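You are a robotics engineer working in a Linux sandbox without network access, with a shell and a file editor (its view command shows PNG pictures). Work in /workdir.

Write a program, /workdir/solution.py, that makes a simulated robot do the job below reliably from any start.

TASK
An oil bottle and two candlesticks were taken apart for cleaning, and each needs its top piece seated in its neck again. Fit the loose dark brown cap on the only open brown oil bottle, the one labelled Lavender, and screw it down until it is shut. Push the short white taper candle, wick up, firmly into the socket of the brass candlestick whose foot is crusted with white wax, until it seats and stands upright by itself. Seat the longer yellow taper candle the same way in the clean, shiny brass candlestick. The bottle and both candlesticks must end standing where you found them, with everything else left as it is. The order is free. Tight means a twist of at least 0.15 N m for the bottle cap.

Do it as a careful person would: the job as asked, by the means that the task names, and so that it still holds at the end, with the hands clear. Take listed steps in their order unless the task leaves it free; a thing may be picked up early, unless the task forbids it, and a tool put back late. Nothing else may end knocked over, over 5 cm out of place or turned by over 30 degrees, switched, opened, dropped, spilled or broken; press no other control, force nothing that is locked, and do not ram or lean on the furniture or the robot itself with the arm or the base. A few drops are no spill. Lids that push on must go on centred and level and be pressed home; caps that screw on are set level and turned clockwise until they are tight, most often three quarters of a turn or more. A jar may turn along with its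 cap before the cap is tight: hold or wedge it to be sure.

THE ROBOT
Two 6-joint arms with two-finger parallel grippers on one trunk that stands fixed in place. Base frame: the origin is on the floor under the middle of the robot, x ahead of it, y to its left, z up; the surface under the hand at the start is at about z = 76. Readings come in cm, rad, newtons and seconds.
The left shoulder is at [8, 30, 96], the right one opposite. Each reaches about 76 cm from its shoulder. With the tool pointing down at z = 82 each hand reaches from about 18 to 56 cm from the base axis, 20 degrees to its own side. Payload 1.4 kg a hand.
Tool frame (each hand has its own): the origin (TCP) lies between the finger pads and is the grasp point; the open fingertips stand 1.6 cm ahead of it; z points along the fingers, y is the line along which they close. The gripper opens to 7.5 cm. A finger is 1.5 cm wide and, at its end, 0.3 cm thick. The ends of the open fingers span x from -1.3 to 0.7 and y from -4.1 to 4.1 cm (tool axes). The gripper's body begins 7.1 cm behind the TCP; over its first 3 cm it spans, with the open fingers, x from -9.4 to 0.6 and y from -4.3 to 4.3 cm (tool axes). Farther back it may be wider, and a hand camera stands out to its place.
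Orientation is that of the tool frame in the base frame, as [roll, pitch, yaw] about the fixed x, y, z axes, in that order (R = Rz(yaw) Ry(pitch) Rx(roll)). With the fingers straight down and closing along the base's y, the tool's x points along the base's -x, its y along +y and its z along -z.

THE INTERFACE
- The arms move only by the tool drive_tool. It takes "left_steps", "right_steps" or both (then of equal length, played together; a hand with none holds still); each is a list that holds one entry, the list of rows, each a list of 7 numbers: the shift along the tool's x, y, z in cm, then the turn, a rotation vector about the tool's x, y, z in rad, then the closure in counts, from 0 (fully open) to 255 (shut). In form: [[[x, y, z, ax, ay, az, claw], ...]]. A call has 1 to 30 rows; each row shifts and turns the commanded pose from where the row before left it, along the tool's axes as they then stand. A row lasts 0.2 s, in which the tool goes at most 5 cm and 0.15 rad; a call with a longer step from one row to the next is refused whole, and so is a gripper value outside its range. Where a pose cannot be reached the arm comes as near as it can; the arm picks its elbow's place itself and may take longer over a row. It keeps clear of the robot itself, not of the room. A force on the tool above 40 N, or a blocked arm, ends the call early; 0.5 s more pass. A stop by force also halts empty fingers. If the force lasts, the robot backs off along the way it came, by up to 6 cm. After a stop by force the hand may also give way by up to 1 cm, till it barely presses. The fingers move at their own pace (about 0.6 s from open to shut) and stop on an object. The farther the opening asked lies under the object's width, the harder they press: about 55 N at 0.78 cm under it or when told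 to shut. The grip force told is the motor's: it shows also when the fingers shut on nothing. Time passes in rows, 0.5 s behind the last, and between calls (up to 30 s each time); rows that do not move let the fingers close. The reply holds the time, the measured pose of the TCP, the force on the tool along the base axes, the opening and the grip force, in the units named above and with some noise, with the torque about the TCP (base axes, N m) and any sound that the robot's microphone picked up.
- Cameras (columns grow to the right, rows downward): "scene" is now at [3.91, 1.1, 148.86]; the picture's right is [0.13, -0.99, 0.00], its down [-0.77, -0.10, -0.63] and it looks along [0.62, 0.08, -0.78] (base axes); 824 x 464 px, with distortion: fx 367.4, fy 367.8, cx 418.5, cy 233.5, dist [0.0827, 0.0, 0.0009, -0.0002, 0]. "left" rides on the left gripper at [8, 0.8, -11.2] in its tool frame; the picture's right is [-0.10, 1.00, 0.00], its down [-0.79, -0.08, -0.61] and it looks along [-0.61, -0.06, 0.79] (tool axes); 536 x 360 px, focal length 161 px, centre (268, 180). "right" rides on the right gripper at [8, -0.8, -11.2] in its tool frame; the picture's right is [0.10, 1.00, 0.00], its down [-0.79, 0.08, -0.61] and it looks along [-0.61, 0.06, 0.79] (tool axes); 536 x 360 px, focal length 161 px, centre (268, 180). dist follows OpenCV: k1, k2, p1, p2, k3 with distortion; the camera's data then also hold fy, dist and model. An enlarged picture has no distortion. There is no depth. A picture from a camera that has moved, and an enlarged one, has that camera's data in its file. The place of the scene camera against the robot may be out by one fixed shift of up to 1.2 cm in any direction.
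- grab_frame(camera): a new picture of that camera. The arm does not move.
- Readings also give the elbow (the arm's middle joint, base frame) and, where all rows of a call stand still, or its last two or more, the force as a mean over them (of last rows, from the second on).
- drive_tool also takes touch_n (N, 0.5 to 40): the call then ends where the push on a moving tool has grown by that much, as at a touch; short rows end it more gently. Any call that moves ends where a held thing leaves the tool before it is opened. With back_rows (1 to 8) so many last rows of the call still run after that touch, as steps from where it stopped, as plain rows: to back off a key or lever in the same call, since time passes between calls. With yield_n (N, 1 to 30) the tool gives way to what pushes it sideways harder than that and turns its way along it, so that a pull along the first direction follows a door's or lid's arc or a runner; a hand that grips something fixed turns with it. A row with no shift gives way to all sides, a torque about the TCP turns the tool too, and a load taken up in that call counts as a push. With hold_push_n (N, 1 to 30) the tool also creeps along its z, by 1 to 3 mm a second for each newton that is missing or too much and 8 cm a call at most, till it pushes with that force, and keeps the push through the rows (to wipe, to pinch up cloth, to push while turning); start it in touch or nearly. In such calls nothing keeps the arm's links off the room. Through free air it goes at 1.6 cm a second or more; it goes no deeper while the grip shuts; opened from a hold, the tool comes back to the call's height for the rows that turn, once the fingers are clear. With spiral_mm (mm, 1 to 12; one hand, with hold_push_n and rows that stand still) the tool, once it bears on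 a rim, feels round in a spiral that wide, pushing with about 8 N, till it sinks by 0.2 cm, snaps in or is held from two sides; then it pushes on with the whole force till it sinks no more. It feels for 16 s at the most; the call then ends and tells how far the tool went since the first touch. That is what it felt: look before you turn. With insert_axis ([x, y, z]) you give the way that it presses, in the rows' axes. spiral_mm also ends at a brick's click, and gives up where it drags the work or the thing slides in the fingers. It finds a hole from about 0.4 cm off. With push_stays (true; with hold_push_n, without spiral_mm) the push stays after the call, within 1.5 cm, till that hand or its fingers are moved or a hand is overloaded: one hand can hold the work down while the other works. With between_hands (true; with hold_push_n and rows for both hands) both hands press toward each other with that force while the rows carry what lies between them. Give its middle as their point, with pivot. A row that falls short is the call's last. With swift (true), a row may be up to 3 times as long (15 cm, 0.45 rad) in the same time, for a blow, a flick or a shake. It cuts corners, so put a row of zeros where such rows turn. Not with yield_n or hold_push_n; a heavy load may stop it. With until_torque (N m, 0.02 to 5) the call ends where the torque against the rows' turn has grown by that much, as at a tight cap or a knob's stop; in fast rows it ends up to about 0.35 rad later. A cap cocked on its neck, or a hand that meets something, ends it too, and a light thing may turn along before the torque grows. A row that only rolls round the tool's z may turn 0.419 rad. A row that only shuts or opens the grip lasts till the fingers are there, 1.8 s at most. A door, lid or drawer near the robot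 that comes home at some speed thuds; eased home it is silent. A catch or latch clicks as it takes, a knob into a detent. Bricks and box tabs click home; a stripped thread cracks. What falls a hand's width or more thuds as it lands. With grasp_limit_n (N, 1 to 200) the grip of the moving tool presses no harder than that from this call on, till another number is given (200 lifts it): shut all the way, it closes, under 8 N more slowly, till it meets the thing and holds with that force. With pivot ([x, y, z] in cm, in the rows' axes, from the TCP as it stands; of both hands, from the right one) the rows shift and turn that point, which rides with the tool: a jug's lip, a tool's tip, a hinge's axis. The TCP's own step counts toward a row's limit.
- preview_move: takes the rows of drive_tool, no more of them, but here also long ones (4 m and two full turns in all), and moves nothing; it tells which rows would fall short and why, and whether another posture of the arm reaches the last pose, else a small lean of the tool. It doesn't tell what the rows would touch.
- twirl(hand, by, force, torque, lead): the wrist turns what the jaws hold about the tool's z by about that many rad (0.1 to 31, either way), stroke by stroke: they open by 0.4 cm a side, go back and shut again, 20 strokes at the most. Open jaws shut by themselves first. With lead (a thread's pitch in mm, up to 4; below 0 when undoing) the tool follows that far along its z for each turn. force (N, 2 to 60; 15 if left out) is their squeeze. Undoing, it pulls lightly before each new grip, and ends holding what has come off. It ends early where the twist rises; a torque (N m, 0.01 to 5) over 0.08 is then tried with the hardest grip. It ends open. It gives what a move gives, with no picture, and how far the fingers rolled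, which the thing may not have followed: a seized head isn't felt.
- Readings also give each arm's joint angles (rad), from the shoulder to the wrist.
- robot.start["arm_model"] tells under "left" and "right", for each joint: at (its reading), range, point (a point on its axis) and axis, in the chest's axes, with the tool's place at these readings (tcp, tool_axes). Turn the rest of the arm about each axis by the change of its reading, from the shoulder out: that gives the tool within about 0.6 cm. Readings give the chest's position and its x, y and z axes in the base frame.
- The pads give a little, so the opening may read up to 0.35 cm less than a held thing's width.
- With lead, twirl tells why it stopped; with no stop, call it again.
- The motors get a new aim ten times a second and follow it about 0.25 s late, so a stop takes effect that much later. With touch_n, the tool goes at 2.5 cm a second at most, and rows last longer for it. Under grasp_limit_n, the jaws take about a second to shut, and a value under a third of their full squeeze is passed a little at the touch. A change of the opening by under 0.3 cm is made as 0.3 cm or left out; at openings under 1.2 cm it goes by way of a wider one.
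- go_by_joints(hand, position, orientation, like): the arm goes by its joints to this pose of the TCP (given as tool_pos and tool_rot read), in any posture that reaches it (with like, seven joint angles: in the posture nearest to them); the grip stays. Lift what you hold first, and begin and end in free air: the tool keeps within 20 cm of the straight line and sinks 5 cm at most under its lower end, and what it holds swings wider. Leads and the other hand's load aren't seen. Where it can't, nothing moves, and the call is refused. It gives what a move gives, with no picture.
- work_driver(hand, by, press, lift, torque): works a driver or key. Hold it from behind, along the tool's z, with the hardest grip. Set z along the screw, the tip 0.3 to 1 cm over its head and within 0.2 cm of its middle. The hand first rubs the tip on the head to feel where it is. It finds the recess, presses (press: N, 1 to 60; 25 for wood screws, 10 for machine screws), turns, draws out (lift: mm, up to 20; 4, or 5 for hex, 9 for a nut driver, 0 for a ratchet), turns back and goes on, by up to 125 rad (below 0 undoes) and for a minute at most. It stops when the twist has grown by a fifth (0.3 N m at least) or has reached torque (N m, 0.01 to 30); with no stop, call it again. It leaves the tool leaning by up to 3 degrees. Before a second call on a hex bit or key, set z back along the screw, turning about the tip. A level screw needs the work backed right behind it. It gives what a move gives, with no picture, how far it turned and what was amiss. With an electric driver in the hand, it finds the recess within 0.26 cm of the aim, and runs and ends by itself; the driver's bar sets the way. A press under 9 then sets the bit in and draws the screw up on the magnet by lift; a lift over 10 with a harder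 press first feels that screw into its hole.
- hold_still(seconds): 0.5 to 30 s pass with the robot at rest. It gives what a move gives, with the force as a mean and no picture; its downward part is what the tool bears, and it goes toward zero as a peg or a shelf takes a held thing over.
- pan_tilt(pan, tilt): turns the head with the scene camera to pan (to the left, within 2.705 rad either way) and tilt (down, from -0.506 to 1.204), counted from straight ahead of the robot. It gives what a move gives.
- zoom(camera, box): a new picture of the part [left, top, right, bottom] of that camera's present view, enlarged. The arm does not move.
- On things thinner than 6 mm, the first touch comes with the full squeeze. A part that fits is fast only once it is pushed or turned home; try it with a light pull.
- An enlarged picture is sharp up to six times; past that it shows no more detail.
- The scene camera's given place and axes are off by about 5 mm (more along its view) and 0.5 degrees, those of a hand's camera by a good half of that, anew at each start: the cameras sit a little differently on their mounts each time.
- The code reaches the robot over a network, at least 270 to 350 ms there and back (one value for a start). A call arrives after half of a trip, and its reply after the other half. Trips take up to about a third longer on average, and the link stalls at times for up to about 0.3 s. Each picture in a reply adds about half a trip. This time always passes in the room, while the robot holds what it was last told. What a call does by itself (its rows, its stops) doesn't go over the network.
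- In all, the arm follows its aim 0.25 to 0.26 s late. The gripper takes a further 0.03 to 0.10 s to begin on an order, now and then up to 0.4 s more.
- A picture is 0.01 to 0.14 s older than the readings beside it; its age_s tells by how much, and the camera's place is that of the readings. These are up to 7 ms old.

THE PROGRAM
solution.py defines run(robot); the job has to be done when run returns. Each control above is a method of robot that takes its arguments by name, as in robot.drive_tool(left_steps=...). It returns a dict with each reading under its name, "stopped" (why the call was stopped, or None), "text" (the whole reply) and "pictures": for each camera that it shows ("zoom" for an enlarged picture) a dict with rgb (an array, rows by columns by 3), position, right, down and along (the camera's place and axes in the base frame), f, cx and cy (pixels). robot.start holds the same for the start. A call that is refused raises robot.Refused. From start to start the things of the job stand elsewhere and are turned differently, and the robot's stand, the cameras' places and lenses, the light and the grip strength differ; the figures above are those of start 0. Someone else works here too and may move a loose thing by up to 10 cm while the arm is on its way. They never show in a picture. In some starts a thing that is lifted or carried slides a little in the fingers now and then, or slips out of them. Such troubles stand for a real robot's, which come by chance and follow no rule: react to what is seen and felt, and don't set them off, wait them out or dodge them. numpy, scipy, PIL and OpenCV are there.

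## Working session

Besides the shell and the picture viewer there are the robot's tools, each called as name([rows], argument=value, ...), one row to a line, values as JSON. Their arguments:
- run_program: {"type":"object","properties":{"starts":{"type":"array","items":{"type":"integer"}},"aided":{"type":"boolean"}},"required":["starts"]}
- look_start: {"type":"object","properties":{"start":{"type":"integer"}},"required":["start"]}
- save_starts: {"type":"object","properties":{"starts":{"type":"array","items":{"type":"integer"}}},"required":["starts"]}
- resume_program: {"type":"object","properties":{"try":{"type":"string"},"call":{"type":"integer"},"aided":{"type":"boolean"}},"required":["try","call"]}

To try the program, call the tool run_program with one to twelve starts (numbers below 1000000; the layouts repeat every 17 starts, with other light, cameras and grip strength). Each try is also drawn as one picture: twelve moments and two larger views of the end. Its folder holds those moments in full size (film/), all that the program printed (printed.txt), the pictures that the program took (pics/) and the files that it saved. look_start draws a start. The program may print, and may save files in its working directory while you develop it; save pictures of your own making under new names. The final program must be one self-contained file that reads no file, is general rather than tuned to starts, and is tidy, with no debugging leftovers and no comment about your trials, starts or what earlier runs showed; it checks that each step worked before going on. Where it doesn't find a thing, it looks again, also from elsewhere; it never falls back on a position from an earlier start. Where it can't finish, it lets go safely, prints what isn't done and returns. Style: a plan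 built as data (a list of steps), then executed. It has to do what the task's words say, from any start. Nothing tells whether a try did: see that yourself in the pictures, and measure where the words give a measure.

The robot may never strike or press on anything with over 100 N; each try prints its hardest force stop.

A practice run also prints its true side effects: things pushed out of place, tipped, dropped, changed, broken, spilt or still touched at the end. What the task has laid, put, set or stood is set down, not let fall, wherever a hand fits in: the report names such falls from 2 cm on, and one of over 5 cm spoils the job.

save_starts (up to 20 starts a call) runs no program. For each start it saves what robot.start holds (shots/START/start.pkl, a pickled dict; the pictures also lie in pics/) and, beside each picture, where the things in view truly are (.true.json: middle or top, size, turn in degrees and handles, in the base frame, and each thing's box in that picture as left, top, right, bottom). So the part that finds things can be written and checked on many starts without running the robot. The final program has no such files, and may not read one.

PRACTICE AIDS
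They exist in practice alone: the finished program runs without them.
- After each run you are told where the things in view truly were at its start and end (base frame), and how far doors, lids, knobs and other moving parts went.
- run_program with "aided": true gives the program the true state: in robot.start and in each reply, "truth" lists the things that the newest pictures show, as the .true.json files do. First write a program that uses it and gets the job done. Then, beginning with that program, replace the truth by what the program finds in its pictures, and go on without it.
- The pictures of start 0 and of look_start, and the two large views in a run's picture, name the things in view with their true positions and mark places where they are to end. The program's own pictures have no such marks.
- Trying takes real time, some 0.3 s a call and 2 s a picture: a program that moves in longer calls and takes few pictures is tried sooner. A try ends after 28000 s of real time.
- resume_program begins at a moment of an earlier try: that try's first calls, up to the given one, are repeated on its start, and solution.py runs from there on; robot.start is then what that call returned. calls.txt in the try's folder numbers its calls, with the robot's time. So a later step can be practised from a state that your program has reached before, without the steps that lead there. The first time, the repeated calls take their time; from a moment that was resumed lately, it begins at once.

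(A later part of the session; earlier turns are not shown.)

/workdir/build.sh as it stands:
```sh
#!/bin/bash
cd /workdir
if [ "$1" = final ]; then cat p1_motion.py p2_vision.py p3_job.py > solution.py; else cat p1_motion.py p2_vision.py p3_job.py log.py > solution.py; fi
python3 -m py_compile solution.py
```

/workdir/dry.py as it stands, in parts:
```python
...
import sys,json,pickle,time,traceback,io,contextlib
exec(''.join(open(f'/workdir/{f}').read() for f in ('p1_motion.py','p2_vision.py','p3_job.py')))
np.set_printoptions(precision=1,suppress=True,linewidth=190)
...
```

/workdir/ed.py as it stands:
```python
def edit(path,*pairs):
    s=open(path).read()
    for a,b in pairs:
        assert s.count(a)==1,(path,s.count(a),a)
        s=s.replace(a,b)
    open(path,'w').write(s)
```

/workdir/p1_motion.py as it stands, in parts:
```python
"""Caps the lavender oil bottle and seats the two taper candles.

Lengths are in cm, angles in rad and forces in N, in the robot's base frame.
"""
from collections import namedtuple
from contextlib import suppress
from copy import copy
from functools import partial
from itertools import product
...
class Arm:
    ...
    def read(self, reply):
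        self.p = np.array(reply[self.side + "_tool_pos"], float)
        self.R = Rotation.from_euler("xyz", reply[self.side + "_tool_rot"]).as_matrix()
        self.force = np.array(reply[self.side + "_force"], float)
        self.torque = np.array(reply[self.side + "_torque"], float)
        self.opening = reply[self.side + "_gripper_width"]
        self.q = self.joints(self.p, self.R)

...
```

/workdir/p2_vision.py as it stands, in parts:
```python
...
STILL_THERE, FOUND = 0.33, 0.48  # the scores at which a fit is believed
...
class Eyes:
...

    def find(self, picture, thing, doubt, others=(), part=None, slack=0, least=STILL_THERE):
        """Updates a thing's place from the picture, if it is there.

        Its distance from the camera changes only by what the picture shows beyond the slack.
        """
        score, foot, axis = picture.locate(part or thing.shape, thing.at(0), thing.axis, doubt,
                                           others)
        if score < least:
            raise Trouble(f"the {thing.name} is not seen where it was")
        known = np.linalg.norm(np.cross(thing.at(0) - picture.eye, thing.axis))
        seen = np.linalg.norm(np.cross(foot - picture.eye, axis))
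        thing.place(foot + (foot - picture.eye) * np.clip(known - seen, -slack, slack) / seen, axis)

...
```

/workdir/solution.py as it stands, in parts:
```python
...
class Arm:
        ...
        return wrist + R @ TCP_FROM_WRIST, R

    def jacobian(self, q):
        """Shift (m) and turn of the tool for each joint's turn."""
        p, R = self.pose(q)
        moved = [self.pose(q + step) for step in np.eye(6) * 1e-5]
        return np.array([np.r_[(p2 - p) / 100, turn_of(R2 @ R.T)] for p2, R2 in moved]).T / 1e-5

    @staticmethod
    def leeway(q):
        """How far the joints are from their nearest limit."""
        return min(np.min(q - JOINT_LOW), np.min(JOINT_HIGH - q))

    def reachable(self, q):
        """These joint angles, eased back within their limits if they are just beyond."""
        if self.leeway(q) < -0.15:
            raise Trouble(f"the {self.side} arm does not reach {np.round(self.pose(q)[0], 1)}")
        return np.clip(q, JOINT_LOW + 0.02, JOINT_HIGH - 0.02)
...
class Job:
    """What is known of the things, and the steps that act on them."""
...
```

```bash
cd /workdir && echo '{}' > dev.json && python3 - <<'E'
from ed import edit
edit('p1_motion.py',
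('''"""Caps the lavender oil bottle and seats the two taper candles.

''','''"""Caps the lavender oil bottle and seats the two taper candles.

The things are found by fitting their shapes to the pictures. A standing bottle would turn along
with its cap, so one hand holds it in the air while the other fits the cap and screws it tight;
then it is put back. Each candle is turned on the table until the wrist can stand it wick up, and
is then worked into its socket and pressed home. Job.plan lists the steps, and run executes them.

'''))
E
./build.sh final && python3 - <<'E'
import ast,re,collections
src=open('/workdir/solution.py').read();T=ast.parse(src)
defs=set()
for n in ast.walk(T):
    if isinstance(n,(ast.FunctionDef,ast.ClassDef)):defs.add(n.name)
    if isinstance(n,ast.Name) and isinstance(n.ctx,ast.Store):defs.add(n.id)
    if isinstance(n,ast.Attribute) and isinstance(n.ctx,ast.Store):defs.add(n.attr)
    if isinstance(n,ast.alias):defs.add(n.asname or n.name)
    if isinstance(n,ast.arg):defs.add(n.arg)
loads={n.id for n in ast.walk(T) if isinstance(n,ast.Name) and isinstance(n.ctx,ast.Load)}|{n.attr for n in ast.walk(T) if isinstance(n,ast.Attribute) and isinstance(n.ctx,ast.Load)}
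print('never read:',defs-loads)
for f in ast.walk(T):
    if isinstance(f,ast.FunctionDef):
        st={n.id for n in ast.walk(f) if isinstance(n,ast.Name) and isinstance(n.ctx,ast.Store)}|{a.arg for a in f.args.args}
        ld={n.id for n in ast.walk(f) if isinstance(n,ast.Name) and isinstance(n.ctx,ast.Load)}
        if st-ld-{'_'}:print(f.name,st-ld-{'_'})
print([i+1 for i,l in enumerate(src.split('\n')) if len(l)>100], len(src.split('\n')))
print(re.findall(r'open\(|truth|pickle|json',src))
E
python3 dry.py 2>&1 | tail -3
```

```text
never read: {'_', 'run'}
find {'self'}
[] 1420
[]
14  calls 142 rows 998 5.1s ok
15  calls 142 rows 1006 4.0s ok
16  calls 142 rows 993 3.9s ok
```

```bash
cd /workdir && python3 - <<'E'
from ed import edit
edit('p2_vision.py',
("    def find(self, picture, thing, doubt, others=(), part=None, slack=0, least=STILL_THERE):",
 "    @staticmethod\n    def find(picture, thing, doubt, others=(), part=None, slack=0, least=STILL_THERE):"))
E
./build.sh final && python3 dry.py 2>&1 | tail -1 && ./build.sh final && md5sum solution.py && tail -9 solution.py
```

```text
16  calls 142 rows 993 4.8s ok
0a05e6f4f1cc4de0f24695baed80a1d9  solution.py

def run(robot):
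    job, undone = Job(robot), []
    for part in job.plan():
        if not job.carry_out(part.name, part.steps):
            undone.append(part.name)
            job.carry_out(part.name, part.retreat)
    job.carry_out("clearing the hands", [Step("park", partial(job.park, *job.arms), lambda: False)])
    print("Not done: " + ", ".join(undone) if undone else "All done.")
```

run_program(starts=[5000,5001,5002,5003,5004,5005,5006,5007,5008,5009,5010,5011], aided=false)

```text
start 5000: the program ran to its end; ended at 459 s after 230 calls; force stops 0; side effects: none; picture: runs/043_start5000/film.png
truly, at the start (base frame, cm): lavender oil bottle middle [51.3, 5.2, 80.0], turned 54.0 degrees; white taper candle middle [45.7, 30.0, 77.0], turned -90.0 degrees; waxy candlestick socket top [61.0, 22.0, 89.6], turned -89.0 degrees; yellow taper candle middle [43.5, -21.0, 77.0], turned -90.0 degrees; brass candlestick socket top [61.0, -13.0, 89.6], turned -97.0 degrees; bottle cap middle [44.0, 13.0, 77.1], turned -90.0 degrees; waxy candlestick middle [61.0, 22.0, 83.9], turned -90.0 degrees; brass candlestick middle [61.0, -13.0, 83.9], turned -90.0 degrees; trust card middle [67.0, -37.6, 76.9], its own corners [[59.8, -32.9, 76.8], [60.0, -42.5, 76.8], [74.2, -42.3, 76.9], [74.0, -32.6, 76.9]], 100% lying open; shelter card middle [66.4, 46.1, 76.2], its own corners [[59.0, 50.5, 76.1], [59.6, 40.8, 76.1], [73.8, 41.7, 76.1], [73.2, 51.4, 76.1]], 100% lying open; purple stone middle [67.5, 46.0, 77.0], turned 145.0 degrees; marbled listen card middle [67.5, -51.5, 76.1], its own corners [[59.9, -47.4, 76.0], [60.9, -57.1, 76.0], [75.1, -55.6, 76.0], [74.1, -45.9, 76.0]], 100% lying open; marbled begin card middle [66.4, 0.9, 76.1], its own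 corners [[60.5, 7.1, 76.0], [58.4, -2.4, 76.0], [72.3, -5.4, 76.0], [74.3, 4.1, 76.1]], 100% lying open; renewal card middle [66.9, 59.9, 76.2], its own corners [[60.2, 65.3, 76.1], [59.5, 55.6, 76.1], [73.6, 54.5, 76.1], [74.4, 64.2, 76.1]], 100% lying open; marbled breathe card middle [69.4, 2.3, 76.0], its own corners [[61.7, 6.1, 76.0], [63.1, -3.5, 76.0], [77.1, -1.5, 76.0], [75.7, 8.1, 76.0]], 100% lying open; lighter trigger middle [80.4, -33.4, 76.9], slid to -0.0 (shut 0.0, open 0.9)
truly, at the end (base frame, cm): lavender oil bottle middle [51.0, 5.4, 80.0], turned 56.0 degrees; white taper candle middle [61.0, 22.0, 93.8], turned 52.0 degrees; waxy candlestick socket top [61.0, 22.0, 89.6], turned -88.0 degrees; yellow taper candle middle [60.8, -13.1, 96.1], turned 113.0 degrees; brass candlestick socket top [60.8, -13.1, 89.6], turned -97.0 degrees
truly, parts that move: lighter trigger slides from 0 (shut) to 9 (open) mm: -0 at the start, -0 to -0 on the way, -0 at the end
capping the oil bottle: lift the bottle
capping the oil bottle: hand it over
capping the oil bottle: lift the cap
capping the oil bottle: fit the cap
capping the oil bottle: screw it tight
capping the oil bottle: take the bottle back
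capping the oil bottle: put it back
capping the oil bottle: check it
seating the white candle: lay it ready
seating the white candle: the left arm was stopped: stopped in row 5 (left hand): the held thing left the tool; the commanded pose is now the measured one
seating the white candle: lay it ready
seating the white candle: lift it
seating the white candle: seat it
seating the white candle: check it
seating the yellow candle: lay it ready
seating the yellow candle: lift it
seating the yellow candle: seat it
seating the yellow candle: check it
clearing the hands: park
All done.

start 5001: the program ran to its end; ended at 432 s after 212 calls; force stops 0; side effects: none; picture: runs/043_start5001/film.png
truly, at the start (base frame, cm): lavender oil bottle middle [46.9, 9.0, 80.0], turned 117.0 degrees; white taper candle middle [40.7, 30.0, 77.0], turned -90.0 degrees; waxy candlestick socket top [56.0, 22.0, 89.6], turned -89.0 degrees; yellow taper candle middle [38.5, -21.0, 77.0], turned -90.0 degrees; brass candlestick socket top [56.0, -13.0, 89.6], turned -97.0 degrees; waxy candlestick middle [56.0, 22.0, 83.9], turned -90.0 degrees; bottle cap middle [39.0, 13.0, 77.1], turned -90.0 degrees; brass candlestick middle [56.0, -13.0, 83.9], turned -90.0 degrees; trust card middle [62.0, -37.6, 76.9], its own corners [[54.8, -32.9, 76.8], [55.0, -42.5, 76.8], [69.2, -42.3, 76.9], [69.0, -32.6, 76.9]], 100% lying open; shelter card middle [61.4, 46.1, 76.2], its own corners [[54.0, 50.5, 76.1], [54.6, 40.8, 76.1], [68.8, 41.7, 76.1], [68.2, 51.4, 76.1]], 100% lying open; purple stone middle [62.5, 46.0, 77.0], turned 145.0 degrees; marbled listen card middle [62.5, -51.5, 76.1], its own corners [[54.9, -47.4, 76.0], [55.9, -57.1, 76.0], [70.1, -55.6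, 76.0], [69.1, -45.9, 76.0]], 100% lying open; lighter trigger middle [75.4, -33.4, 76.9], slid to -0.0 (shut 0.0, open 0.9); marbled begin card middle [61.4, 0.9, 76.1], its own corners [[55.5, 7.1, 76.0], [53.4, -2.4, 76.0], [67.3, -5.4, 76.0], [69.3, 4.1, 76.1]], 100% lying open; candle lighter middle [75.7, -36.2, 76.9], turned -90.0 degrees; renewal card middle [61.9, 59.9, 76.2], its own corners [[55.2, 65.3, 76.1], [54.5, 55.6, 76.1], [68.6, 54.5, 76.1], [69.4, 64.2, 76.1]], 100% lying open
truly, at the end (base frame, cm): lavender oil bottle middle [46.8, 9.2, 80.0], turned 115.0 degrees; white taper candle middle [56.3, 21.9, 93.8], turned 81.0 degrees; waxy candlestick socket top [56.2, 22.0, 89.6], turned -88.0 degrees; yellow taper candle middle [56.0, -13.0, 96.1], turned -131.0 degrees; brass candlestick socket top [56.0, -13.0, 89.6], turned -97.0 degrees; renewal card middle [61.9, 59.9, 76.2], its own corners [[55.2, 65.3, 76.1], [54.5, 55.6, 76.1], [68.6, 54.5, 76.1], [69.4, 64.2, 76.1]], 100% lying open; shelter card middle [61.4, 46.1, 76.2], its own corners [[54.0, 50.5, 76.1], [54.6, 40.8, 76.1], [68.8, 41.7, 76.1], [68.2, 51.4, 76.1]], 100% lying open; rain card middle [61.5, 45.9, 76.1], its own corners [[54.1, 50.3, 76.1], [54.7, 40.6, 76.1], [68.9, 41.6, 76.1], [68.2, 51.3, 76.1]], 100% lying open; pink stone middle [63.0, 60.0, 77.0], turned -74.0 degrees; purple stone middle [62.5, 46.0, 77.0], turned 145.0 degrees; marbled listen card middle [62.5, -51.5, 76.1], its own corners [[54.9, -47.4, 76.0], [55.9, -57.1, 76.0], [70.1, -55.6, 76.0], [69.1, -45.9, 76.0]], 100% lying open; trust card middle [62.0, -37.6, 76.9], its own corners [[54.8, -32.9, 76.8], [55.0, -42.5, 76.8], [69.2, -42.3, 76.9], [69.0, -32.6, 76.9]], 100% lying open; moss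 card middle [62.0, -37.5, 76.8], its own corners [[54.8, -32.8, 76.8], [55.0, -42.5, 76.8], [69.2, -42.2, 76.8], [69.0, -32.5, 76.8]], 100% lying open; breeze card middle [62.0, -37.5, 76.8], its own corners [[54.7, -32.9, 76.7], [55.0, -42.5, 76.7], [69.2, -42.1, 76.7], [68.9, -32.5, 76.7]], 100% lying open; orchard card middle [62.0, -37.5, 76.7], its own corners [[54.8, -32.8, 76.7], [55.0, -42.5, 76.7], [69.2, -42.2, 76.7], [69.0, -32.5, 76.7]], 100% lying open; gate card middle [62.0, -37.5, 76.7], its own corners [[54.9, -32.8, 76.6], [55.0, -42.4, 76.6], [69.2, -42.2, 76.6], [69.1, -32.5, 76.6]], 100% lying open
truly, parts that move: lighter trigger slides from 0 (shut) to 9 (open) mm: -0 at the start, -0 to -0 on the way, -0 at the end
capping the oil bottle: lift the bottle
capping the oil bottle: hand it over
capping the oil bottle: lift the cap
capping the oil bottle: fit the cap
capping the oil bottle: screw it tight
capping the oil bottle: take the bottle back
capping the oil bottle: put it back
capping the oil bottle: check it
seating the white candle: lay it ready
seating the white candle: lift it
seating the white candle: seat it
seating the white candle: check it
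seating the yellow candle: lay it ready
seating the yellow candle: the yellow candle is not seen where it was
seating the yellow candle: lift it
seating the yellow candle: seat it
seating the yellow candle: check it
clearing the hands: park
All done.

start 5002: the program ran to its end; ended at 419 s after 208 calls; force stops 0; side effects: none; picture: runs/043_start5002/film.png
truly, at the start (base frame, cm): lavender oil bottle middle [42.8, 1.6, 80.0], turned -8.0 degrees; white taper candle middle [40.7, 30.0, 77.0], turned -90.0 degrees; waxy candlestick socket top [56.0, 22.0, 89.6], turned -89.0 degrees; yellow taper candle middle [38.5, -21.0, 77.0], turned -90.0 degrees; brass candlestick socket top [56.0, -13.0, 89.6], turned -97.0 degrees; waxy candlestick middle [56.0, 22.0, 83.9], turned -90.0 degrees; bottle cap middle [39.0, 13.0, 77.1], turned -90.0 degrees; brass candlestick middle [56.0, -13.0, 83.9], turned -90.0 degrees; trust card middle [62.0, -37.6, 76.9], its own corners [[54.8, -32.9, 76.8], [55.0, -42.5, 76.8], [69.2, -42.3, 76.9], [69.0, -32.6, 76.9]], 100% lying open; shelter card middle [61.4, 46.1, 76.2], its own corners [[54.0, 50.5, 76.1], [54.6, 40.8, 76.1], [68.8, 41.7, 76.1], [68.2, 51.4, 76.1]], 100% lying open; marbled listen card middle [62.5, -51.5, 76.1], its own corners [[54.9, -47.4, 76.0], [55.9, -57.1, 76.0], [70.1, -55.6, 76.0], [69.1, -45.9, 76.0]], 100% lying open; lighter trigger middle [75.4, -33.4, 76.9], slid to -0.0 (shut 0.0, open 0.9); marbled begin card middle [61.4, 0.9, 76.1], its own corners [[55.5, 7.1, 76.0], [53.4, -2.4, 76.0], [67.3, -5.4, 76.0], [69.3, 4.1, 76.1]], 100% lying open; candle lighter middle [75.7, -36.2, 76.9], turned -90.0 degrees; marbled breathe card middle [64.4, 2.3, 76.0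], its own corners [[56.7, 6.1, 76.0], [58.1, -3.5, 76.0], [72.1, -1.5, 76.0], [70.7, 8.1, 76.0]], 100% lying open; renewal card middle [61.9, 59.9, 76.2], its own corners [[55.2, 65.3, 76.1], [54.5, 55.6, 76.1], [68.6, 54.5, 76.1], [69.4, 64.2, 76.1]], 100% lying open
truly, at the end (base frame, cm): lavender oil bottle middle [42.8, 2.1, 80.0], turned -7.0 degrees; white taper candle middle [56.1, 22.0, 93.8], turned 58.0 degrees; waxy candlestick socket top [56.0, 22.0, 89.6], turned -88.0 degrees; yellow taper candle middle [56.0, -13.0, 96.1], turned 106.0 degrees; brass candlestick socket top [56.0, -13.0, 89.6], turned -97.0 degrees; renewal card middle [61.9, 59.9, 76.2], its own corners [[55.2, 65.3, 76.1], [54.5, 55.6, 76.1], [68.6, 54.5, 76.1], [69.4, 64.2, 76.1]], 100% lying open; marbled listen card middle [62.5, -51.5, 76.1], its own corners [[54.9, -47.4, 76.0], [55.9, -57.1, 76.0], [70.1, -55.6, 76.0], [69.1, -45.9, 76.0]], 100% lying open; shelter card middle [61.4, 46.1, 76.2], its own corners [[54.0, 50.5, 76.1], [54.6, 40.8, 76.1], [68.8, 41.7, 76.1], [68.2, 51.4, 76.1]], 100% lying open; rain card middle [61.5, 45.9, 76.1], its own corners [[54.1, 50.3, 76.1], [54.7, 40.6, 76.1], [68.9, 41.6, 76.1], [68.2, 51.3, 76.1]], 100% lying open; pink stone middle [63.0, 60.0, 77.0], turned -74.0 degrees; purple stone middle [62.5, 46.0, 77.0], turned 145.0 degrees
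truly, parts that move: lighter trigger slides from 0 (shut) to 9 (open) mm: -0 at the start, -0 to -0 on the way, -0 at the end
capping the oil bottle: lift the bottle
capping the oil bottle: hand it over
capping the oil bottle: lift the cap
capping the oil bottle: fit the cap
capping the oil bottle: screw it tight
capping the oil bottle: take the bottle back
capping the oil bottle: put it back
capping the oil bottle: check it
seating the white candle: lay it ready
seating the white candle: lift it
seating the white candle: seat it
seating the white candle: check it
seating the yellow candle: lay it ready
seating the yellow candle: lift it
seating the yellow candle: seat it
seating the yellow candle: check it
clearing the hands: park
All done.

start 5003: the program ran to its end; ended at 419 s after 216 calls; force stops 0; side effects: none; picture: runs/043_start5003/film.png
truly, at the start (base frame, cm): lavender oil bottle middle [47.8, 1.0, 80.0], turned -134.0 degrees; white taper candle middle [45.7, 25.0, 77.0], turned -90.0 degrees; waxy candlestick socket top [61.0, 17.0, 89.6], turned -89.0 degrees; yellow taper candle middle [43.5, -26.0, 77.0], turned -90.0 degrees; brass candlestick socket top [61.0, -18.0, 89.6], turned -97.0 degrees; bottle cap middle [44.0, 8.0, 77.1], turned -90.0 degrees; brass candlestick middle [61.0, -18.0, 83.9], turned -90.0 degrees; waxy candlestick middle [61.0, 17.0, 83.9], turned -90.0 degrees; shelter card middle [66.4, 41.1, 76.2], its own corners [[59.0, 45.5, 76.1], [59.6, 35.8, 76.1], [73.8, 36.7, 76.1], [73.2, 46.4, 76.1]], 100% lying open; purple stone middle [67.5, 41.0, 77.0], turned 145.0 degrees; trust card middle [67.0, -42.6, 76.9], its own corners [[59.8, -37.9, 76.8], [60.0, -47.5, 76.8], [74.2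, -47.3, 76.9], [74.0, -37.6, 76.9]], 100% lying open; renewal card middle [66.9, 54.9, 76.2], its own corners [[60.2, 60.3, 76.1], [59.5, 50.6, 76.1], [73.6, 49.5, 76.1], [74.4, 59.2, 76.1]], 100% lying open; marbled begin card middle [66.4, -4.1, 76.1], its own corners [[60.5, 2.1, 76.0], [58.4, -7.4, 76.0], [72.3, -10.4, 76.0], [74.3, -0.9, 76.1]], 100% lying open; pink stone middle [68.0, 55.0, 77.0], turned -74.0 degrees; marbled listen card middle [67.5, -56.5, 76.1], its own corners [[59.9, -52.4, 76.0], [60.9, -62.1, 76.0], [75.1, -60.6, 76.0], [74.1, -50.9, 76.0]], 100% lying open; marbled breathe card middle [69.4, -2.7, 76.0], its own corners [[61.7, 1.1, 76.0], [63.1, -8.5, 76.0], [77.1, -6.5, 76.0], [75.7, 3.1, 76.0]], 100% lying open
truly, at the end (base frame, cm): lavender oil bottle middle [47.5, 1.4, 80.0], turned -134.0 degrees; white taper candle middle [61.1, 17.0, 93.8], turned -119.0 degrees; waxy candlestick socket top [61.1, 17.0, 89.6], turned -89.0 degrees; yellow taper candle middle [60.8, -18.1, 96.1], turned 107.0 degrees; brass candlestick socket top [60.8, -18.0, 89.6], turned -97.0 degrees
capping the oil bottle: lift the bottle
capping the oil bottle: hand it over
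capping the oil bottle: lift the cap
capping the oil bottle: fit the cap
capping the oil bottle: screw it tight
capping the oil bottle: take the bottle back
capping the oil bottle: put it back
capping the oil bottle: check it
seating the white candle: lay it ready
seating the white candle: the white candle is not seen where it was
seating the white candle: lift it
seating the white candle: seat it
seating the white candle: check it
seating the yellow candle: lay it ready
seating the yellow candle: lift it
seating the yellow candle: seat it
seating the yellow candle: check it
clearing the hands: park
All done.

start 5004: the program ran to its end; ended at 422 s after 209 calls; force stops 0; side effects: none; picture: runs/043_start5004/film.png
truly, at the start (base frame, cm): lavender oil bottle middle [50.4, 4.6, 80.0], turned -53.0 degrees; white taper candle middle [45.7, 25.0, 77.0], turned -90.0 degrees; waxy candlestick socket top [61.0, 17.0, 89.6], turned -89.0 degrees; yellow taper candle middle [43.5, -26.0, 77.0], turned -90.0 degrees; brass candlestick socket top [61.0, -18.0, 89.6], turned -97.0 degrees; bottle cap middle [44.0, 8.0, 77.1], turned -90.0 degrees; brass candlestick middle [61.0, -18.0, 83.9], turned -90.0 degrees; waxy candlestick middle [61.0, 17.0, 83.9], turned -90.0 degrees; shelter card middle [66.4, 41.1, 76.2], its own corners [[59.0, 45.5, 76.1], [59.6, 35.8, 76.1], [73.8, 36.7, 76.1], [73.2, 46.4, 76.1]], 100% lying open; purple stone middle [67.5, 41.0, 77.0], turned 145.0 degrees; trust card middle [67.0, -42.6, 76.9], its own corners [[59.8, -37.9, 76.8], [60.0, -47.5, 76.8], [74.2, -47.3, 76.9], [74.0, -37.6, 76.9]], 100% lying open; renewal card middle [66.9, 54.9, 76.2], its own corners [[60.2, 60.3, 76.1], [59.5, 50.6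, 76.1], [73.6, 49.5, 76.1], [74.4, 59.2, 76.1]], 100% lying open; marbled begin card middle [66.4, -4.1, 76.1], its own corners [[60.5, 2.1, 76.0], [58.4, -7.4, 76.0], [72.3, -10.4, 76.0], [74.3, -0.9, 76.1]], 100% lying open; pink stone middle [68.0, 55.0, 77.0], turned -74.0 degrees; marbled listen card middle [67.5, -56.5, 76.1], its own corners [[59.9, -52.4, 76.0], [60.9, -62.1, 76.0], [75.1, -60.6, 76.0], [74.1, -50.9, 76.0]], 100% lying open; marbled breathe card middle [69.4, -2.7, 76.0], its own corners [[61.7, 1.1, 76.0], [63.1, -8.5, 76.0], [77.1, -6.5, 76.0], [75.7, 3.1, 76.0]], 100% lying open
truly, at the end (base frame, cm): lavender oil bottle middle [50.0, 5.2, 80.0], turned -53.0 degrees; white taper candle middle [61.1, 17.0, 93.8], turned 152.0 degrees; waxy candlestick socket top [61.0, 17.0, 89.6], turned -89.0 degrees; yellow taper candle middle [61.0, -18.0, 96.1], turned 101.0 degrees; brass candlestick socket top [61.0, -18.0, 89.6], turned -97.0 degrees
truly, parts that move: lighter trigger slides from 0 (shut) to 9 (open) mm: -0 at the start, -0 to -0 on the way, -0 at the end
capping the oil bottle: lift the bottle
capping the oil bottle: hand it over
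capping the oil bottle: lift the cap
capping the oil bottle: fit the cap
capping the oil bottle: screw it tight
capping the oil bottle: take the bottle back
capping the oil bottle: put it back
capping the oil bottle: check it
seating the white candle: lay it ready
seating the white candle: lift it
seating the white candle: seat it
seating the white candle: check it
seating the yellow candle: lay it ready
seating the yellow candle: lift it
seating the yellow candle: seat it
seating the yellow candle: check it
clearing the hands: park
All done.

start 5005: the program ran to its end; ended at 477 s after 231 calls; force stops 0; side effects: none; picture: runs/043_start5005/film.png
truly, at the start (base frame, cm): lavender oil bottle middle [60.1, 8.3, 80.0], turned -8.0 degrees; white taper candle middle [50.7, 30.0, 77.0], turned -90.0 degrees; waxy candlestick socket top [66.0, 22.0, 89.6], turned -89.0 degrees; yellow taper candle middle [48.5, -21.0, 77.0], turned -90.0 degrees; brass candlestick socket top [66.0, -13.0, 89.6], turned -97.0 degrees; bottle cap middle [49.0, 13.0, 77.1], turned -90.0 degrees; waxy candlestick middle [66.0, 22.0, 83.9], turned -90.0 degrees; brass candlestick middle [66.0, -13.0, 83.9], turned -90.0 degrees; trust card middle [72.0, -37.6, 76.9], its own corners [[64.8, -32.9, 76.8], [65.0, -42.5, 76.8], [79.2, -42.3, 76.9], [79.0, -32.6, 76.9]], 100% lying open; shelter card middle [71.4, 46.1, 76.2], its own corners [[64.0, 50.5, 76.1], [64.6, 40.8, 76.1], [78.8, 41.7, 76.1], [78.2, 51.4, 76.1]], 100% lying open; purple stone middle [72.5, 46.0, 77.0], turned 145.0 degrees; marbled listen card middle [72.5, -51.5, 76.1], its own corners [[64.9, -47.4, 76.0], [65.9, -57.1, 76.0], [80.1, -55.6, 76.0], [79.1, -45.9, 76.0]], 100%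 lying open; marbled begin card middle [71.4, 0.9, 76.1], its own corners [[65.5, 7.1, 76.0], [63.4, -2.4, 76.0], [77.3, -5.4, 76.0], [79.3, 4.1, 76.1]], 100% lying open
truly, at the end (base frame, cm): lavender oil bottle middle [59.6, 8.8, 80.0], turned -11.0 degrees; white taper candle middle [66.1, 22.0, 93.8], turned 20.0 degrees; waxy candlestick socket top [66.1, 22.0, 89.6], turned -88.0 degrees; yellow taper candle middle [66.0, -13.0, 96.1], turned 106.0 degrees; brass candlestick socket top [66.0, -13.0, 89.6], turned -97.0 degrees
capping the oil bottle: lift the bottle
capping the oil bottle: the left arm was stopped: stopped in row 6 (left hand): the held thing left the tool; the commanded pose is now the measured one
capping the oil bottle: lift the bottle
capping the oil bottle: hand it over
capping the oil bottle: lift the cap
capping the oil bottle: fit the cap
capping the oil bottle: screw it tight
capping the oil bottle: take the bottle back
capping the oil bottle: put it back
capping the oil bottle: check it
seating the white candle: lay it ready
seating the white candle: lift it
seating the white candle: seat it
seating the white candle: check it
seating the yellow candle: lay it ready
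seating the yellow candle: lift it
seating the yellow candle: seat it
seating the yellow candle: check it
clearing the hands: park
All done.

start 5006: the program ran to its end; ended at 426 s after 210 calls; force stops 0; side effects: none; picture: runs/043_start5006/film.png
truly, at the start (base frame, cm): lavender oil bottle middle [44.8, -3.1, 80.0], turned -21.0 degrees; white taper candle middle [40.7, 30.0, 77.0], turned -90.0 degrees; waxy candlestick socket top [56.0, 22.0, 89.6], turned -89.0 degrees; yellow taper candle middle [38.5, -21.0, 77.0], turned -90.0 degrees; brass candlestick socket top [56.0, -13.0, 89.6], turned -97.0 degrees; waxy candlestick middle [56.0, 22.0, 83.9], turned -90.0 degrees; bottle cap middle [39.0, 13.0, 77.1], turned -90.0 degrees; brass candlestick middle [56.0, -13.0, 83.9], turned -90.0 degrees; trust card middle [62.0, -37.6, 76.9], its own corners [[54.8, -32.9, 76.8], [55.0, -42.5, 76.8], [69.2, -42.3, 76.9], [69.0, -32.6, 76.9]], 100% lying open; shelter card middle [61.4, 46.1, 76.2], its own corners [[54.0, 50.5, 76.1], [54.6, 40.8, 76.1], [68.8, 41.7, 76.1], [68.2, 51.4, 76.1]], 100% lying open; marbled listen card middle [62.5, -51.5, 76.1], its own corners [[54.9, -47.4, 76.0], [55.9, -57.1, 76.0], [70.1, -55.6, 76.0], [69.1, -45.9, 76.0]], 100% lying open; marbled begin card middle [61.4, 0.9, 76.1], its own corners [[55.5, 7.1, 76.0], [53.4, -2.4, 76.0], [67.3, -5.4, 76.0], [69.3, 4.1, 76.1]], 100% lying open; candle lighter middle [75.7, -36.2, 76.9], turned -90.0 degrees; marbled breathe card middle [64.4, 2.3, 76.0], its own corners [[56.7, 6.1, 76.0], [58.1, -3.5, 76.0], [72.1, -1.5, 76.0], [70.7, 8.1, 76.0]], 100% lying open; renewal card middle [61.9, 59.9, 76.2], its own corners [[55.2, 65.3, 76.1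], [54.5, 55.6, 76.1], [68.6, 54.5, 76.1], [69.4, 64.2, 76.1]], 100% lying open; jasper chip middle [76.6, 24.7, 76.3], turned -70.0 degrees
truly, at the end (base frame, cm): lavender oil bottle middle [44.6, -2.5, 80.0], turned -33.0 degrees; white taper candle middle [56.1, 22.0, 93.8], turned 98.0 degrees; waxy candlestick socket top [56.0, 22.0, 89.6], turned -88.0 degrees; yellow taper candle middle [56.1, -13.0, 96.1], turned 133.0 degrees; brass candlestick socket top [56.0, -13.0, 89.6], turned -97.0 degrees; renewal card middle [61.9, 59.9, 76.2], its own corners [[55.2, 65.3, 76.1], [54.5, 55.6, 76.1], [68.6, 54.5, 76.1], [69.4, 64.2, 76.1]], 100% lying open; shelter card middle [61.4, 46.1, 76.2], its own corners [[54.0, 50.5, 76.1], [54.6, 40.8, 76.1], [68.8, 41.7, 76.1], [68.2, 51.4, 76.1]], 100% lying open; rain card middle [61.5, 45.9, 76.1], its own corners [[54.1, 50.3, 76.1], [54.7, 40.6, 76.1], [68.9, 41.6, 76.1], [68.2, 51.3, 76.1]], 100% lying open; pink stone middle [63.0, 60.0, 77.0], turned -74.0 degrees; purple stone middle [62.5, 46.0, 77.0], turned 145.0 degrees; marbled listen card middle [62.5, -51.5, 76.1], its own corners [[54.9, -47.4, 76.0], [55.9, -57.1, 76.0], [70.1, -55.6, 76.0], [69.1, -45.9, 76.0]], 100% lying open; trust card middle [62.0, -37.6, 76.9], its own corners [[54.8, -32.9, 76.8], [55.0, -42.5, 76.8], [69.2, -42.3, 76.9], [69.0, -32.6, 76.9]], 100% lying open
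capping the oil bottle: lift the bottle
capping the oil bottle: hand it over
capping the oil bottle: lift the cap
capping the oil bottle: fit the cap
capping the oil bottle: screw it tight
capping the oil bottle: take the bottle back
capping the oil bottle: put it back
capping the oil bottle: check it
seating the white candle: lay it ready
seating the white candle: lift it
seating the white candle: seat it
seating the white candle: check it
seating the yellow candle: lay it ready
seating the yellow candle: lift it
seating the yellow candle: seat it
seating the yellow candle: check it
clearing the hands: park
All done.

start 5007: the program ran to its end; ended at 428 s after 212 calls; force stops 0; side effects: none; picture: runs/043_start5007/film.png
truly, at the start (base frame, cm): lavender oil bottle middle [50.9, 1.2, 80.0], turned -73.0 degrees; white taper candle middle [40.7, 30.0, 77.0], turned -90.0 degrees; waxy candlestick socket top [56.0, 22.0, 89.6], turned -89.0 degrees; yellow taper candle middle [38.5, -21.0, 77.0], turned -90.0 degrees; brass candlestick socket top [56.0, -13.0, 89.6], turned -97.0 degrees; waxy candlestick middle [56.0, 22.0, 83.9], turned -90.0 degrees; bottle cap middle [39.0, 13.0, 77.1], turned -90.0 degrees; brass candlestick middle [56.0, -13.0, 83.9], turned -90.0 degrees; trust card middle [62.0, -37.6, 76.9], its own corners [[54.8, -32.9, 76.8], [55.0, -42.5, 76.8], [69.2, -42.3, 76.9], [69.0, -32.6, 76.9]], 100% lying open; shelter card middle [61.4, 46.1, 76.2], its own corners [[54.0, 50.5, 76.1], [54.6, 40.8, 76.1], [68.8, 41.7, 76.1], [68.2, 51.4, 76.1]], 100% lying open; marbled listen card middle [62.5, -51.5, 76.1], its own corners [[54.9, -47.4, 76.0], [55.9, -57.1, 76.0], [70.1, -55.6, 76.0], [69.1, -45.9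, 76.0]], 100% lying open; lighter trigger middle [75.4, -33.4, 76.9], slid to -0.0 (shut 0.0, open 0.9); marbled begin card middle [61.4, 0.9, 76.1], its own corners [[55.5, 7.1, 76.0], [53.4, -2.4, 76.0], [67.3, -5.4, 76.0], [69.3, 4.1, 76.1]], 100% lying open; candle lighter middle [75.7, -36.2, 76.9], turned -90.0 degrees; renewal card middle [61.9, 59.9, 76.2], its own corners [[55.2, 65.3, 76.1], [54.5, 55.6, 76.1], [68.6, 54.5, 76.1], [69.4, 64.2, 76.1]], 100% lying open; jasper chip middle [76.6, 24.7, 76.3], turned -70.0 degrees
truly, at the end (base frame, cm): lavender oil bottle middle [50.4, 1.5, 80.0], turned -72.0 degrees; white taper candle middle [56.1, 22.0, 93.8], turned 63.0 degrees; waxy candlestick socket top [56.0, 22.0, 89.6], turned -88.0 degrees; yellow taper candle middle [56.1, -13.0, 96.1], turned 112.0 degrees; brass candlestick socket top [56.0, -13.0, 89.6], turned -97.0 degrees; shelter card middle [61.4, 46.1, 76.2], its own corners [[54.0, 50.5, 76.1], [54.6, 40.8, 76.1], [68.8, 41.7, 76.1], [68.2, 51.4, 76.1]], 100% lying open; renewal card middle [61.9, 59.9, 76.2], its own corners [[55.2, 65.3, 76.1], [54.5, 55.6, 76.1], [68.6, 54.5, 76.1], [69.4, 64.2, 76.1]], 100% lying open; rain card middle [61.5, 45.9, 76.1], its own corners [[54.1, 50.3, 76.1], [54.7, 40.6, 76.1], [68.9, 41.6, 76.1], [68.2, 51.3, 76.1]], 100% lying open; marbled listen card middle [62.5, -51.5, 76.1], its own corners [[54.9, -47.4, 76.0], [55.9, -57.1, 76.0], [70.1, -55.6, 76.0], [69.1, -45.9, 76.0]], 100% lying open; purple stone middle [62.5, 46.0, 77.0], turned 145.0 degrees; pink stone middle [63.0, 60.0, 77.0], turned -74.0 degrees; trust card middle [62.0, -37.6, 76.9], its own corners [[54.8, -32.9, 76.8], [55.0, -42.5, 76.8], [69.2, -42.3, 76.9], [69.0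, -32.6, 76.9]], 100% lying open; moss card middle [62.0, -37.5, 76.8], its own corners [[54.8, -32.8, 76.8], [55.0, -42.5, 76.8], [69.2, -42.2, 76.8], [69.0, -32.5, 76.8]], 100% lying open; breeze card middle [62.0, -37.5, 76.8], its own corners [[54.7, -32.9, 76.7], [55.0, -42.5, 76.7], [69.2, -42.1, 76.7], [68.9, -32.5, 76.7]], 100% lying open; orchard card middle [62.0, -37.5, 76.7], its own corners [[54.8, -32.8, 76.7], [55.0, -42.5, 76.7], [69.2, -42.2, 76.7], [69.0, -32.5, 76.7]], 100% lying open; gate card middle [62.0, -37.5, 76.7], its own corners [[54.9, -32.8, 76.6], [55.0, -42.4, 76.6], [69.2, -42.2, 76.6], [69.1, -32.5, 76.6]], 100% lying open
truly, parts that move: lighter trigger slides from 0 (shut) to 9 (open) mm: -0 at the start, -0 to -0 on the way, -0 at the end
capping the oil bottle: lift the bottle
capping the oil bottle: hand it over
capping the oil bottle: lift the cap
capping the oil bottle: fit the cap
capping the oil bottle: screw it tight
capping the oil bottle: take the bottle back
capping the oil bottle: put it back
capping the oil bottle: check it
seating the white candle: lay it ready
seating the white candle: lift it
seating the white candle: seat it
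seating the white candle: check it
seating the yellow candle: lay it ready
seating the yellow candle: lift it
seating the yellow candle: seat it
seating the yellow candle: check it
clearing the hands: park
All done.

start 5008: the program ran to its end; ended at 466 s after 224 calls; force stops 0; side effects: none; picture: runs/043_start5008/film.png
truly, at the start (base frame, cm): lavender oil bottle middle [42.1, -7.8, 80.0], turned -35.0 degrees; white taper candle middle [40.7, 25.0, 77.0], turned -90.0 degrees; waxy candlestick socket top [56.0, 17.0, 89.6], turned -89.0 degrees; yellow taper candle middle [38.5, -26.0, 77.0], turned -90.0 degrees; brass candlestick socket top [56.0, -18.0, 89.6], turned -97.0 degrees; brass candlestick middle [56.0, -18.0, 83.9], turned -90.0 degrees; waxy candlestick middle [56.0, 17.0, 83.9], turned -90.0 degrees; bottle cap middle [39.0, 8.0, 77.1], turned -90.0 degrees; shelter card middle [61.4, 41.1, 76.2], its own corners [[54.0, 45.5, 76.1], [54.6, 35.8, 76.1], [68.8, 36.7, 76.1], [68.2, 46.4, 76.1]], 100% lying open; purple stone middle [62.5, 41.0, 77.0], turned 145.0 degrees; trust card middle [62.0, -42.6, 76.9], its own corners [[54.8, -37.9, 76.8], [55.0, -47.5, 76.8], [69.2, -47.3, 76.9], [69.0, -37.6, 76.9]], 100% lying open; renewal card middle [61.9, 54.9, 76.2], its own corners [[55.2, 60.3, 76.1], [54.5, 50.6, 76.1], [68.6, 49.5, 76.1], [69.4, 59.2, 76.1]], 100% lying open; marbled begin card middle [61.4, -4.1, 76.1], its own corners [[55.5, 2.1, 76.0], [53.4, -7.4, 76.0], [67.3, -10.4, 76.0], [69.3, -0.9, 76.1]], 100% lying open; pink stone middle [63.0, 55.0, 77.0], turned -74.0 degrees; marbled listen card middle [62.5, -56.5, 76.1], its own corners [[54.9, -52.4, 76.0], [55.9, -62.1, 76.0], [70.1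, -60.6, 76.0], [69.1, -50.9, 76.0]], 100% lying open; lighter trigger middle [75.4, -38.4, 76.9], slid to -0.0 (shut 0.0, open 0.9)
truly, at the end (base frame, cm): lavender oil bottle middle [41.9, -7.6, 80.0], turned -35.0 degrees; white taper candle middle [56.1, 17.0, 93.8], turned 68.0 degrees; waxy candlestick socket top [56.0, 17.0, 89.6], turned -88.0 degrees; yellow taper candle middle [56.0, -18.0, 96.1], turned -159.0 degrees; brass candlestick socket top [56.0, -18.0, 89.6], turned -97.0 degrees; renewal card middle [61.9, 54.9, 76.2], its own corners [[55.2, 60.3, 76.1], [54.5, 50.6, 76.1], [68.6, 49.5, 76.1], [69.4, 59.2, 76.1]], 100% lying open; marbled listen card middle [62.5, -56.5, 76.1], its own corners [[54.9, -52.4, 76.0], [55.9, -62.1, 76.0], [70.1, -60.6, 76.0], [69.1, -50.9, 76.0]], 100% lying open; pink stone middle [63.0, 55.0, 77.0], turned -74.0 degrees; trust card middle [62.0, -42.6, 76.9], its own corners [[54.8, -37.9, 76.8], [55.0, -47.5, 76.8], [69.2, -47.3, 76.9], [69.0, -37.6, 76.9]], 100% lying open; moss card middle [62.0, -42.5, 76.8], its own corners [[54.8, -37.8, 76.8], [55.0, -47.5, 76.8], [69.2, -47.2, 76.8], [69.0, -37.5, 76.8]], 100% lying open; breeze card middle [62.0, -42.5, 76.8], its own corners [[54.7, -37.9, 76.7], [55.0, -47.5, 76.7], [69.2, -47.1, 76.7], [68.9, -37.5, 76.7]], 100% lying open; orchard card middle [62.0, -42.5, 76.7], its own corners [[54.8, -37.8, 76.7], [55.0, -47.5, 76.7], [69.2, -47.2, 76.7], [69.0, -37.5, 76.7]], 100% lying open; gate card middle [62.0, -42.5, 76.7], its own corners [[54.9, -37.8, 76.6], [55.0, -47.4, 76.6], [69.2, -47.2, 76.6], [69.1, -37.5, 76.6]], 100% lying open; tide card middle [62.0, -42.5, 76.6], its own corners [[54.8, -37.8, 76.6], [55.0, -47.5, 76.6], [69.2, -47.2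, 76.6], [69.0, -37.5, 76.6]], 100% lying open; ember card middle [61.9, -42.5, 76.5], its own corners [[54.8, -37.7, 76.4], [54.9, -47.4, 76.4], [69.1, -47.2, 76.5], [69.0, -37.5, 76.4]], 100% lying open; nest card middle [62.0, -42.5, 76.5], its own corners [[54.8, -37.8, 76.5], [55.0, -47.5, 76.5], [69.2, -47.2, 76.5], [69.0, -37.5, 76.5]], 100% lying open
truly, parts that move: lighter trigger slides from 0 (shut) to 9 (open) mm: -0 at the start, -0 to -0 on the way, -0 at the end
capping the oil bottle: lift the bottle
capping the oil bottle: hand it over
capping the oil bottle: lift the cap
capping the oil bottle: fit the cap
capping the oil bottle: screw it tight
capping the oil bottle: take the bottle back
capping the oil bottle: put it back
capping the oil bottle: check it
seating the white candle: lay it ready
seating the white candle: lift it
seating the white candle: seat it
seating the white candle: check it
seating the yellow candle: lay it ready
seating the yellow candle: lift it
seating the yellow candle: seat it
seating the yellow candle: the right arm was stopped: stopped in row 4 (right hand): the held thing left the tool; the commanded pose is now the measured one
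seating the yellow candle: lift it
seating the yellow candle: seat it
seating the yellow candle: check it
clearing the hands: park
All done.

start 5009: the program ran to its end; ended at 458 s after 223 calls; force stops 0; side effects: none; picture: runs/043_start5009/film.png
truly, at the start (base frame, cm): lavender oil bottle middle [45.8, 2.7, 80.0], turned 159.0 degrees; white taper candle middle [45.7, 25.0, 77.0], turned -90.0 degrees; waxy candlestick socket top [61.0, 17.0, 89.6], turned -89.0 degrees; yellow taper candle middle [43.5, -26.0, 77.0], turned -90.0 degrees; brass candlestick socket top [61.0, -18.0, 89.6], turned -97.0 degrees; bottle cap middle [44.0, 8.0, 77.1], turned -90.0 degrees; brass candlestick middle [61.0, -18.0, 83.9], turned -90.0 degrees; waxy candlestick middle [61.0, 17.0, 83.9], turned -90.0 degrees; shelter card middle [66.4, 41.1, 76.2], its own corners [[59.0, 45.5, 76.1], [59.6, 35.8, 76.1], [73.8, 36.7, 76.1], [73.2, 46.4, 76.1]], 100% lying open; rain card middle [66.5, 40.9, 76.1], its own corners [[59.1, 45.3, 76.1], [59.7, 35.6, 76.1], [73.9, 36.6, 76.1], [73.2, 46.3, 76.1]], 100% lying open; purple stone middle [67.5, 41.0, 77.0], turned 145.0 degrees; trust card middle [67.0, -42.6, 76.9], its own corners [[59.8, -37.9, 76.8], [60.0, -47.5, 76.8], [74.2, -47.3, 76.9], [74.0, -37.6, 76.9]], 100% lying open; marbled begin card middle [66.4, -4.1, 76.1], its own corners [[60.5, 2.1, 76.0], [58.4, -7.4, 76.0], [72.3, -10.4, 76.0], [74.3, -0.9, 76.1]], 100% lying open; renewal card middle [66.9, 54.9, 76.2], its own corners [[60.2, 60.3, 76.1], [59.5, 50.6, 76.1], [73.6, 49.5, 76.1], [74.4, 59.2, 76.1]], 100% lying open; pink stone middle [68.0, 55.0, 77.0], turned -74.0 degrees; marbled listen card middle [67.5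, -56.5, 76.1], its own corners [[59.9, -52.4, 76.0], [60.9, -62.1, 76.0], [75.1, -60.6, 76.0], [74.1, -50.9, 76.0]], 100% lying open
truly, at the end (base frame, cm): lavender oil bottle middle [45.5, 2.9, 80.0], turned 157.0 degrees; white taper candle middle [61.0, 17.0, 93.8], turned 104.0 degrees; waxy candlestick socket top [61.0, 17.0, 89.6], turned -89.0 degrees; yellow taper candle middle [61.1, -18.0, 96.1], turned 88.0 degrees; brass candlestick socket top [61.0, -18.0, 89.6], turned -97.0 degrees
truly, parts that move: lighter trigger slides from 0 (shut) to 9 (open) mm: -0 at the start, -0 to -0 on the way, -0 at the end
capping the oil bottle: lift the bottle
capping the oil bottle: hand it over
capping the oil bottle: lift the cap
capping the oil bottle: fit the cap
capping the oil bottle: screw it tight
capping the oil bottle: take the bottle back
capping the oil bottle: put it back
capping the oil bottle: check it
seating the white candle: lay it ready
seating the white candle: the white candle is not seen where it was
seating the white candle: lay it ready
seating the white candle: lift it
seating the white candle: seat it
seating the white candle: check it
seating the yellow candle: lay it ready
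seating the yellow candle: lift it
seating the yellow candle: seat it
seating the yellow candle: check it
clearing the hands: park
All done.

start 5010: the program ran to its end; ended at 420 s after 209 calls; force stops 0; side effects: none; picture: runs/043_start5010/film.png
truly, at the start (base frame, cm): lavender oil bottle middle [45.3, 10.9, 80.0], turned -37.0 degrees; white taper candle middle [45.7, 35.0, 77.0], turned -90.0 degrees; waxy candlestick socket top [61.0, 27.0, 89.6], turned -89.0 degrees; yellow taper candle middle [43.5, -16.0, 77.0], turned -90.0 degrees; brass candlestick socket top [61.0, -8.0, 89.6], turned -97.0 degrees; bottle cap middle [44.0, 18.0, 77.1], turned -90.0 degrees; waxy candlestick middle [61.0, 27.0, 83.9], turned -90.0 degrees; trust card middle [67.0, -32.6, 76.9], its own corners [[59.8, -27.9, 76.8], [60.0, -37.5, 76.8], [74.2, -37.3, 76.9], [74.0, -27.6, 76.9]], 100% lying open; ember card middle [66.9, -32.5, 76.5], its own corners [[59.8, -27.7, 76.4], [59.9, -37.4, 76.4], [74.1, -37.2, 76.5], [74.0, -27.5, 76.4]], 100% lying open; frost card middle [67.0, -32.5, 76.3], its own corners [[59.8, -27.7, 76.2], [60.0, -37.4, 76.2], [74.2, -37.2, 76.2], [74.0, -27.5, 76.2]], 100% lying open; brass candlestick middle [61.0, -8.0, 83.9], turned -90.0 degrees; marbled listen card middle [67.5, -46.5, 76.1], its own corners [[59.9, -42.4, 76.0], [60.9, -52.1, 76.0], [75.1, -50.6, 76.0], [74.1, -40.9, 76.0]], 100% lying open; shelter card middle [66.4, 51.1, 76.2], its own corners [[59.0, 55.5, 76.1], [59.6, 45.8, 76.1], [73.8, 46.7, 76.1], [73.2, 56.4, 76.1]], 100% lying open; purple stone middle [67.5, 51.0, 77.0], turned 145.0 degrees; marbled begin card middle [66.4, 5.9, 76.1], its own corners [[60.5, 12.1, 76.0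], [58.4, 2.6, 76.0], [72.3, -0.4, 76.0], [74.3, 9.1, 76.1]], 100% lying open; marbled breathe card middle [69.4, 7.3, 76.0], its own corners [[61.7, 11.1, 76.0], [63.1, 1.5, 76.0], [77.1, 3.5, 76.0], [75.7, 13.1, 76.0]], 100% lying open
truly, at the end (base frame, cm): lavender oil bottle middle [44.7, 11.1, 80.0], turned -44.0 degrees; white taper candle middle [61.1, 27.0, 93.8], turned 61.0 degrees; waxy candlestick socket top [61.0, 27.0, 89.6], turned -88.0 degrees; yellow taper candle middle [61.0, -7.9, 96.1], turned 109.0 degrees; brass candlestick socket top [61.0, -8.0, 89.6], turned -97.0 degrees
capping the oil bottle: lift the bottle
capping the oil bottle: hand it over
capping the oil bottle: lift the cap
capping the oil bottle: fit the cap
capping the oil bottle: screw it tight
capping the oil bottle: take the bottle back
capping the oil bottle: put it back
capping the oil bottle: check it
seating the white candle: lay it ready
seating the white candle: lift it
seating the white candle: seat it
seating the white candle: check it
seating the yellow candle: lay it ready
seating the yellow candle: lift it
seating the yellow candle: seat it
seating the yellow candle: check it
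clearing the hands: park
All done.

start 5011: the program ran to its end; ended at 407 s after 209 calls; force stops 0; side effects: none; picture: runs/043_start5011/film.png
truly, at the start (base frame, cm): lavender oil bottle middle [49.4, 7.1, 80.0], turned -166.0 degrees; white taper candle middle [45.7, 30.0, 77.0], turned -90.0 degrees; waxy candlestick socket top [61.0, 22.0, 89.6], turned -89.0 degrees; yellow taper candle middle [43.5, -21.0, 77.0], turned -90.0 degrees; brass candlestick socket top [61.0, -13.0, 89.6], turned -97.0 degrees; bottle cap middle [44.0, 13.0, 77.1], turned -90.0 degrees; waxy candlestick middle [61.0, 22.0, 83.9], turned -90.0 degrees; brass candlestick middle [61.0, -13.0, 83.9], turned -90.0 degrees; trust card middle [67.0, -37.6, 76.9], its own corners [[59.8, -32.9, 76.8], [60.0, -42.5, 76.8], [74.2, -42.3, 76.9], [74.0, -32.6, 76.9]], 100% lying open; shelter card middle [66.4, 46.1, 76.2], its own corners [[59.0, 50.5, 76.1], [59.6, 40.8, 76.1], [73.8, 41.7, 76.1], [73.2, 51.4, 76.1]], 100% lying open; marbled listen card middle [67.5, -51.5, 76.1], its own corners [[59.9, -47.4, 76.0], [60.9, -57.1, 76.0], [75.1, -55.6, 76.0], [74.1, -45.9, 76.0]], 100% lying open; marbled begin card middle [66.4, 0.9, 76.1], its own corners [[60.5, 7.1, 76.0], [58.4, -2.4, 76.0], [72.3, -5.4, 76.0], [74.3, 4.1, 76.1]], 100% lying open; renewal card middle [66.9, 59.9, 76.2], its own corners [[60.2, 65.3, 76.1], [59.5, 55.6, 76.1], [73.6, 54.5, 76.1], [74.4, 64.2, 76.1]], 100% lying open; marbled breathe card middle [69.4, 2.3, 76.0], its own corners [[61.7, 6.1, 76.0], [63.1, -3.5, 76.0], [77.1, -1.5, 76.0], [75.7, 8.1, 76.0]], 100% lying open; pink stone middle [68.0, 60.0, 77.0], turned -74.0 degrees; candle lighter middle [80.7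, -36.2, 76.9], turned -90.0 degrees
truly, at the end (base frame, cm): lavender oil bottle middle [48.9, 7.6, 80.0], turned -170.0 degrees; white taper candle middle [61.1, 22.0, 93.8], turned 88.0 degrees; waxy candlestick socket top [61.0, 22.0, 89.6], turned -89.0 degrees; yellow taper candle middle [61.0, -13.0, 96.1], turned 173.0 degrees; brass candlestick socket top [61.0, -13.0, 89.6], turned -97.0 degrees
capping the oil bottle: lift the bottle
capping the oil bottle: hand it over
capping the oil bottle: lift the cap
capping the oil bottle: fit the cap
capping the oil bottle: screw it tight
capping the oil bottle: take the bottle back
capping the oil bottle: put it back
capping the oil bottle: check it
seating the white candle: lay it ready
seating the white candle: lift it
seating the white candle: seat it
seating the white candle: check it
seating the yellow candle: lay it ready
seating the yellow candle: the yellow candle is not seen where it was
seating the yellow candle: lift it
seating the yellow candle: seat it
seating the yellow candle: check it
clearing the hands: park
All done.
```

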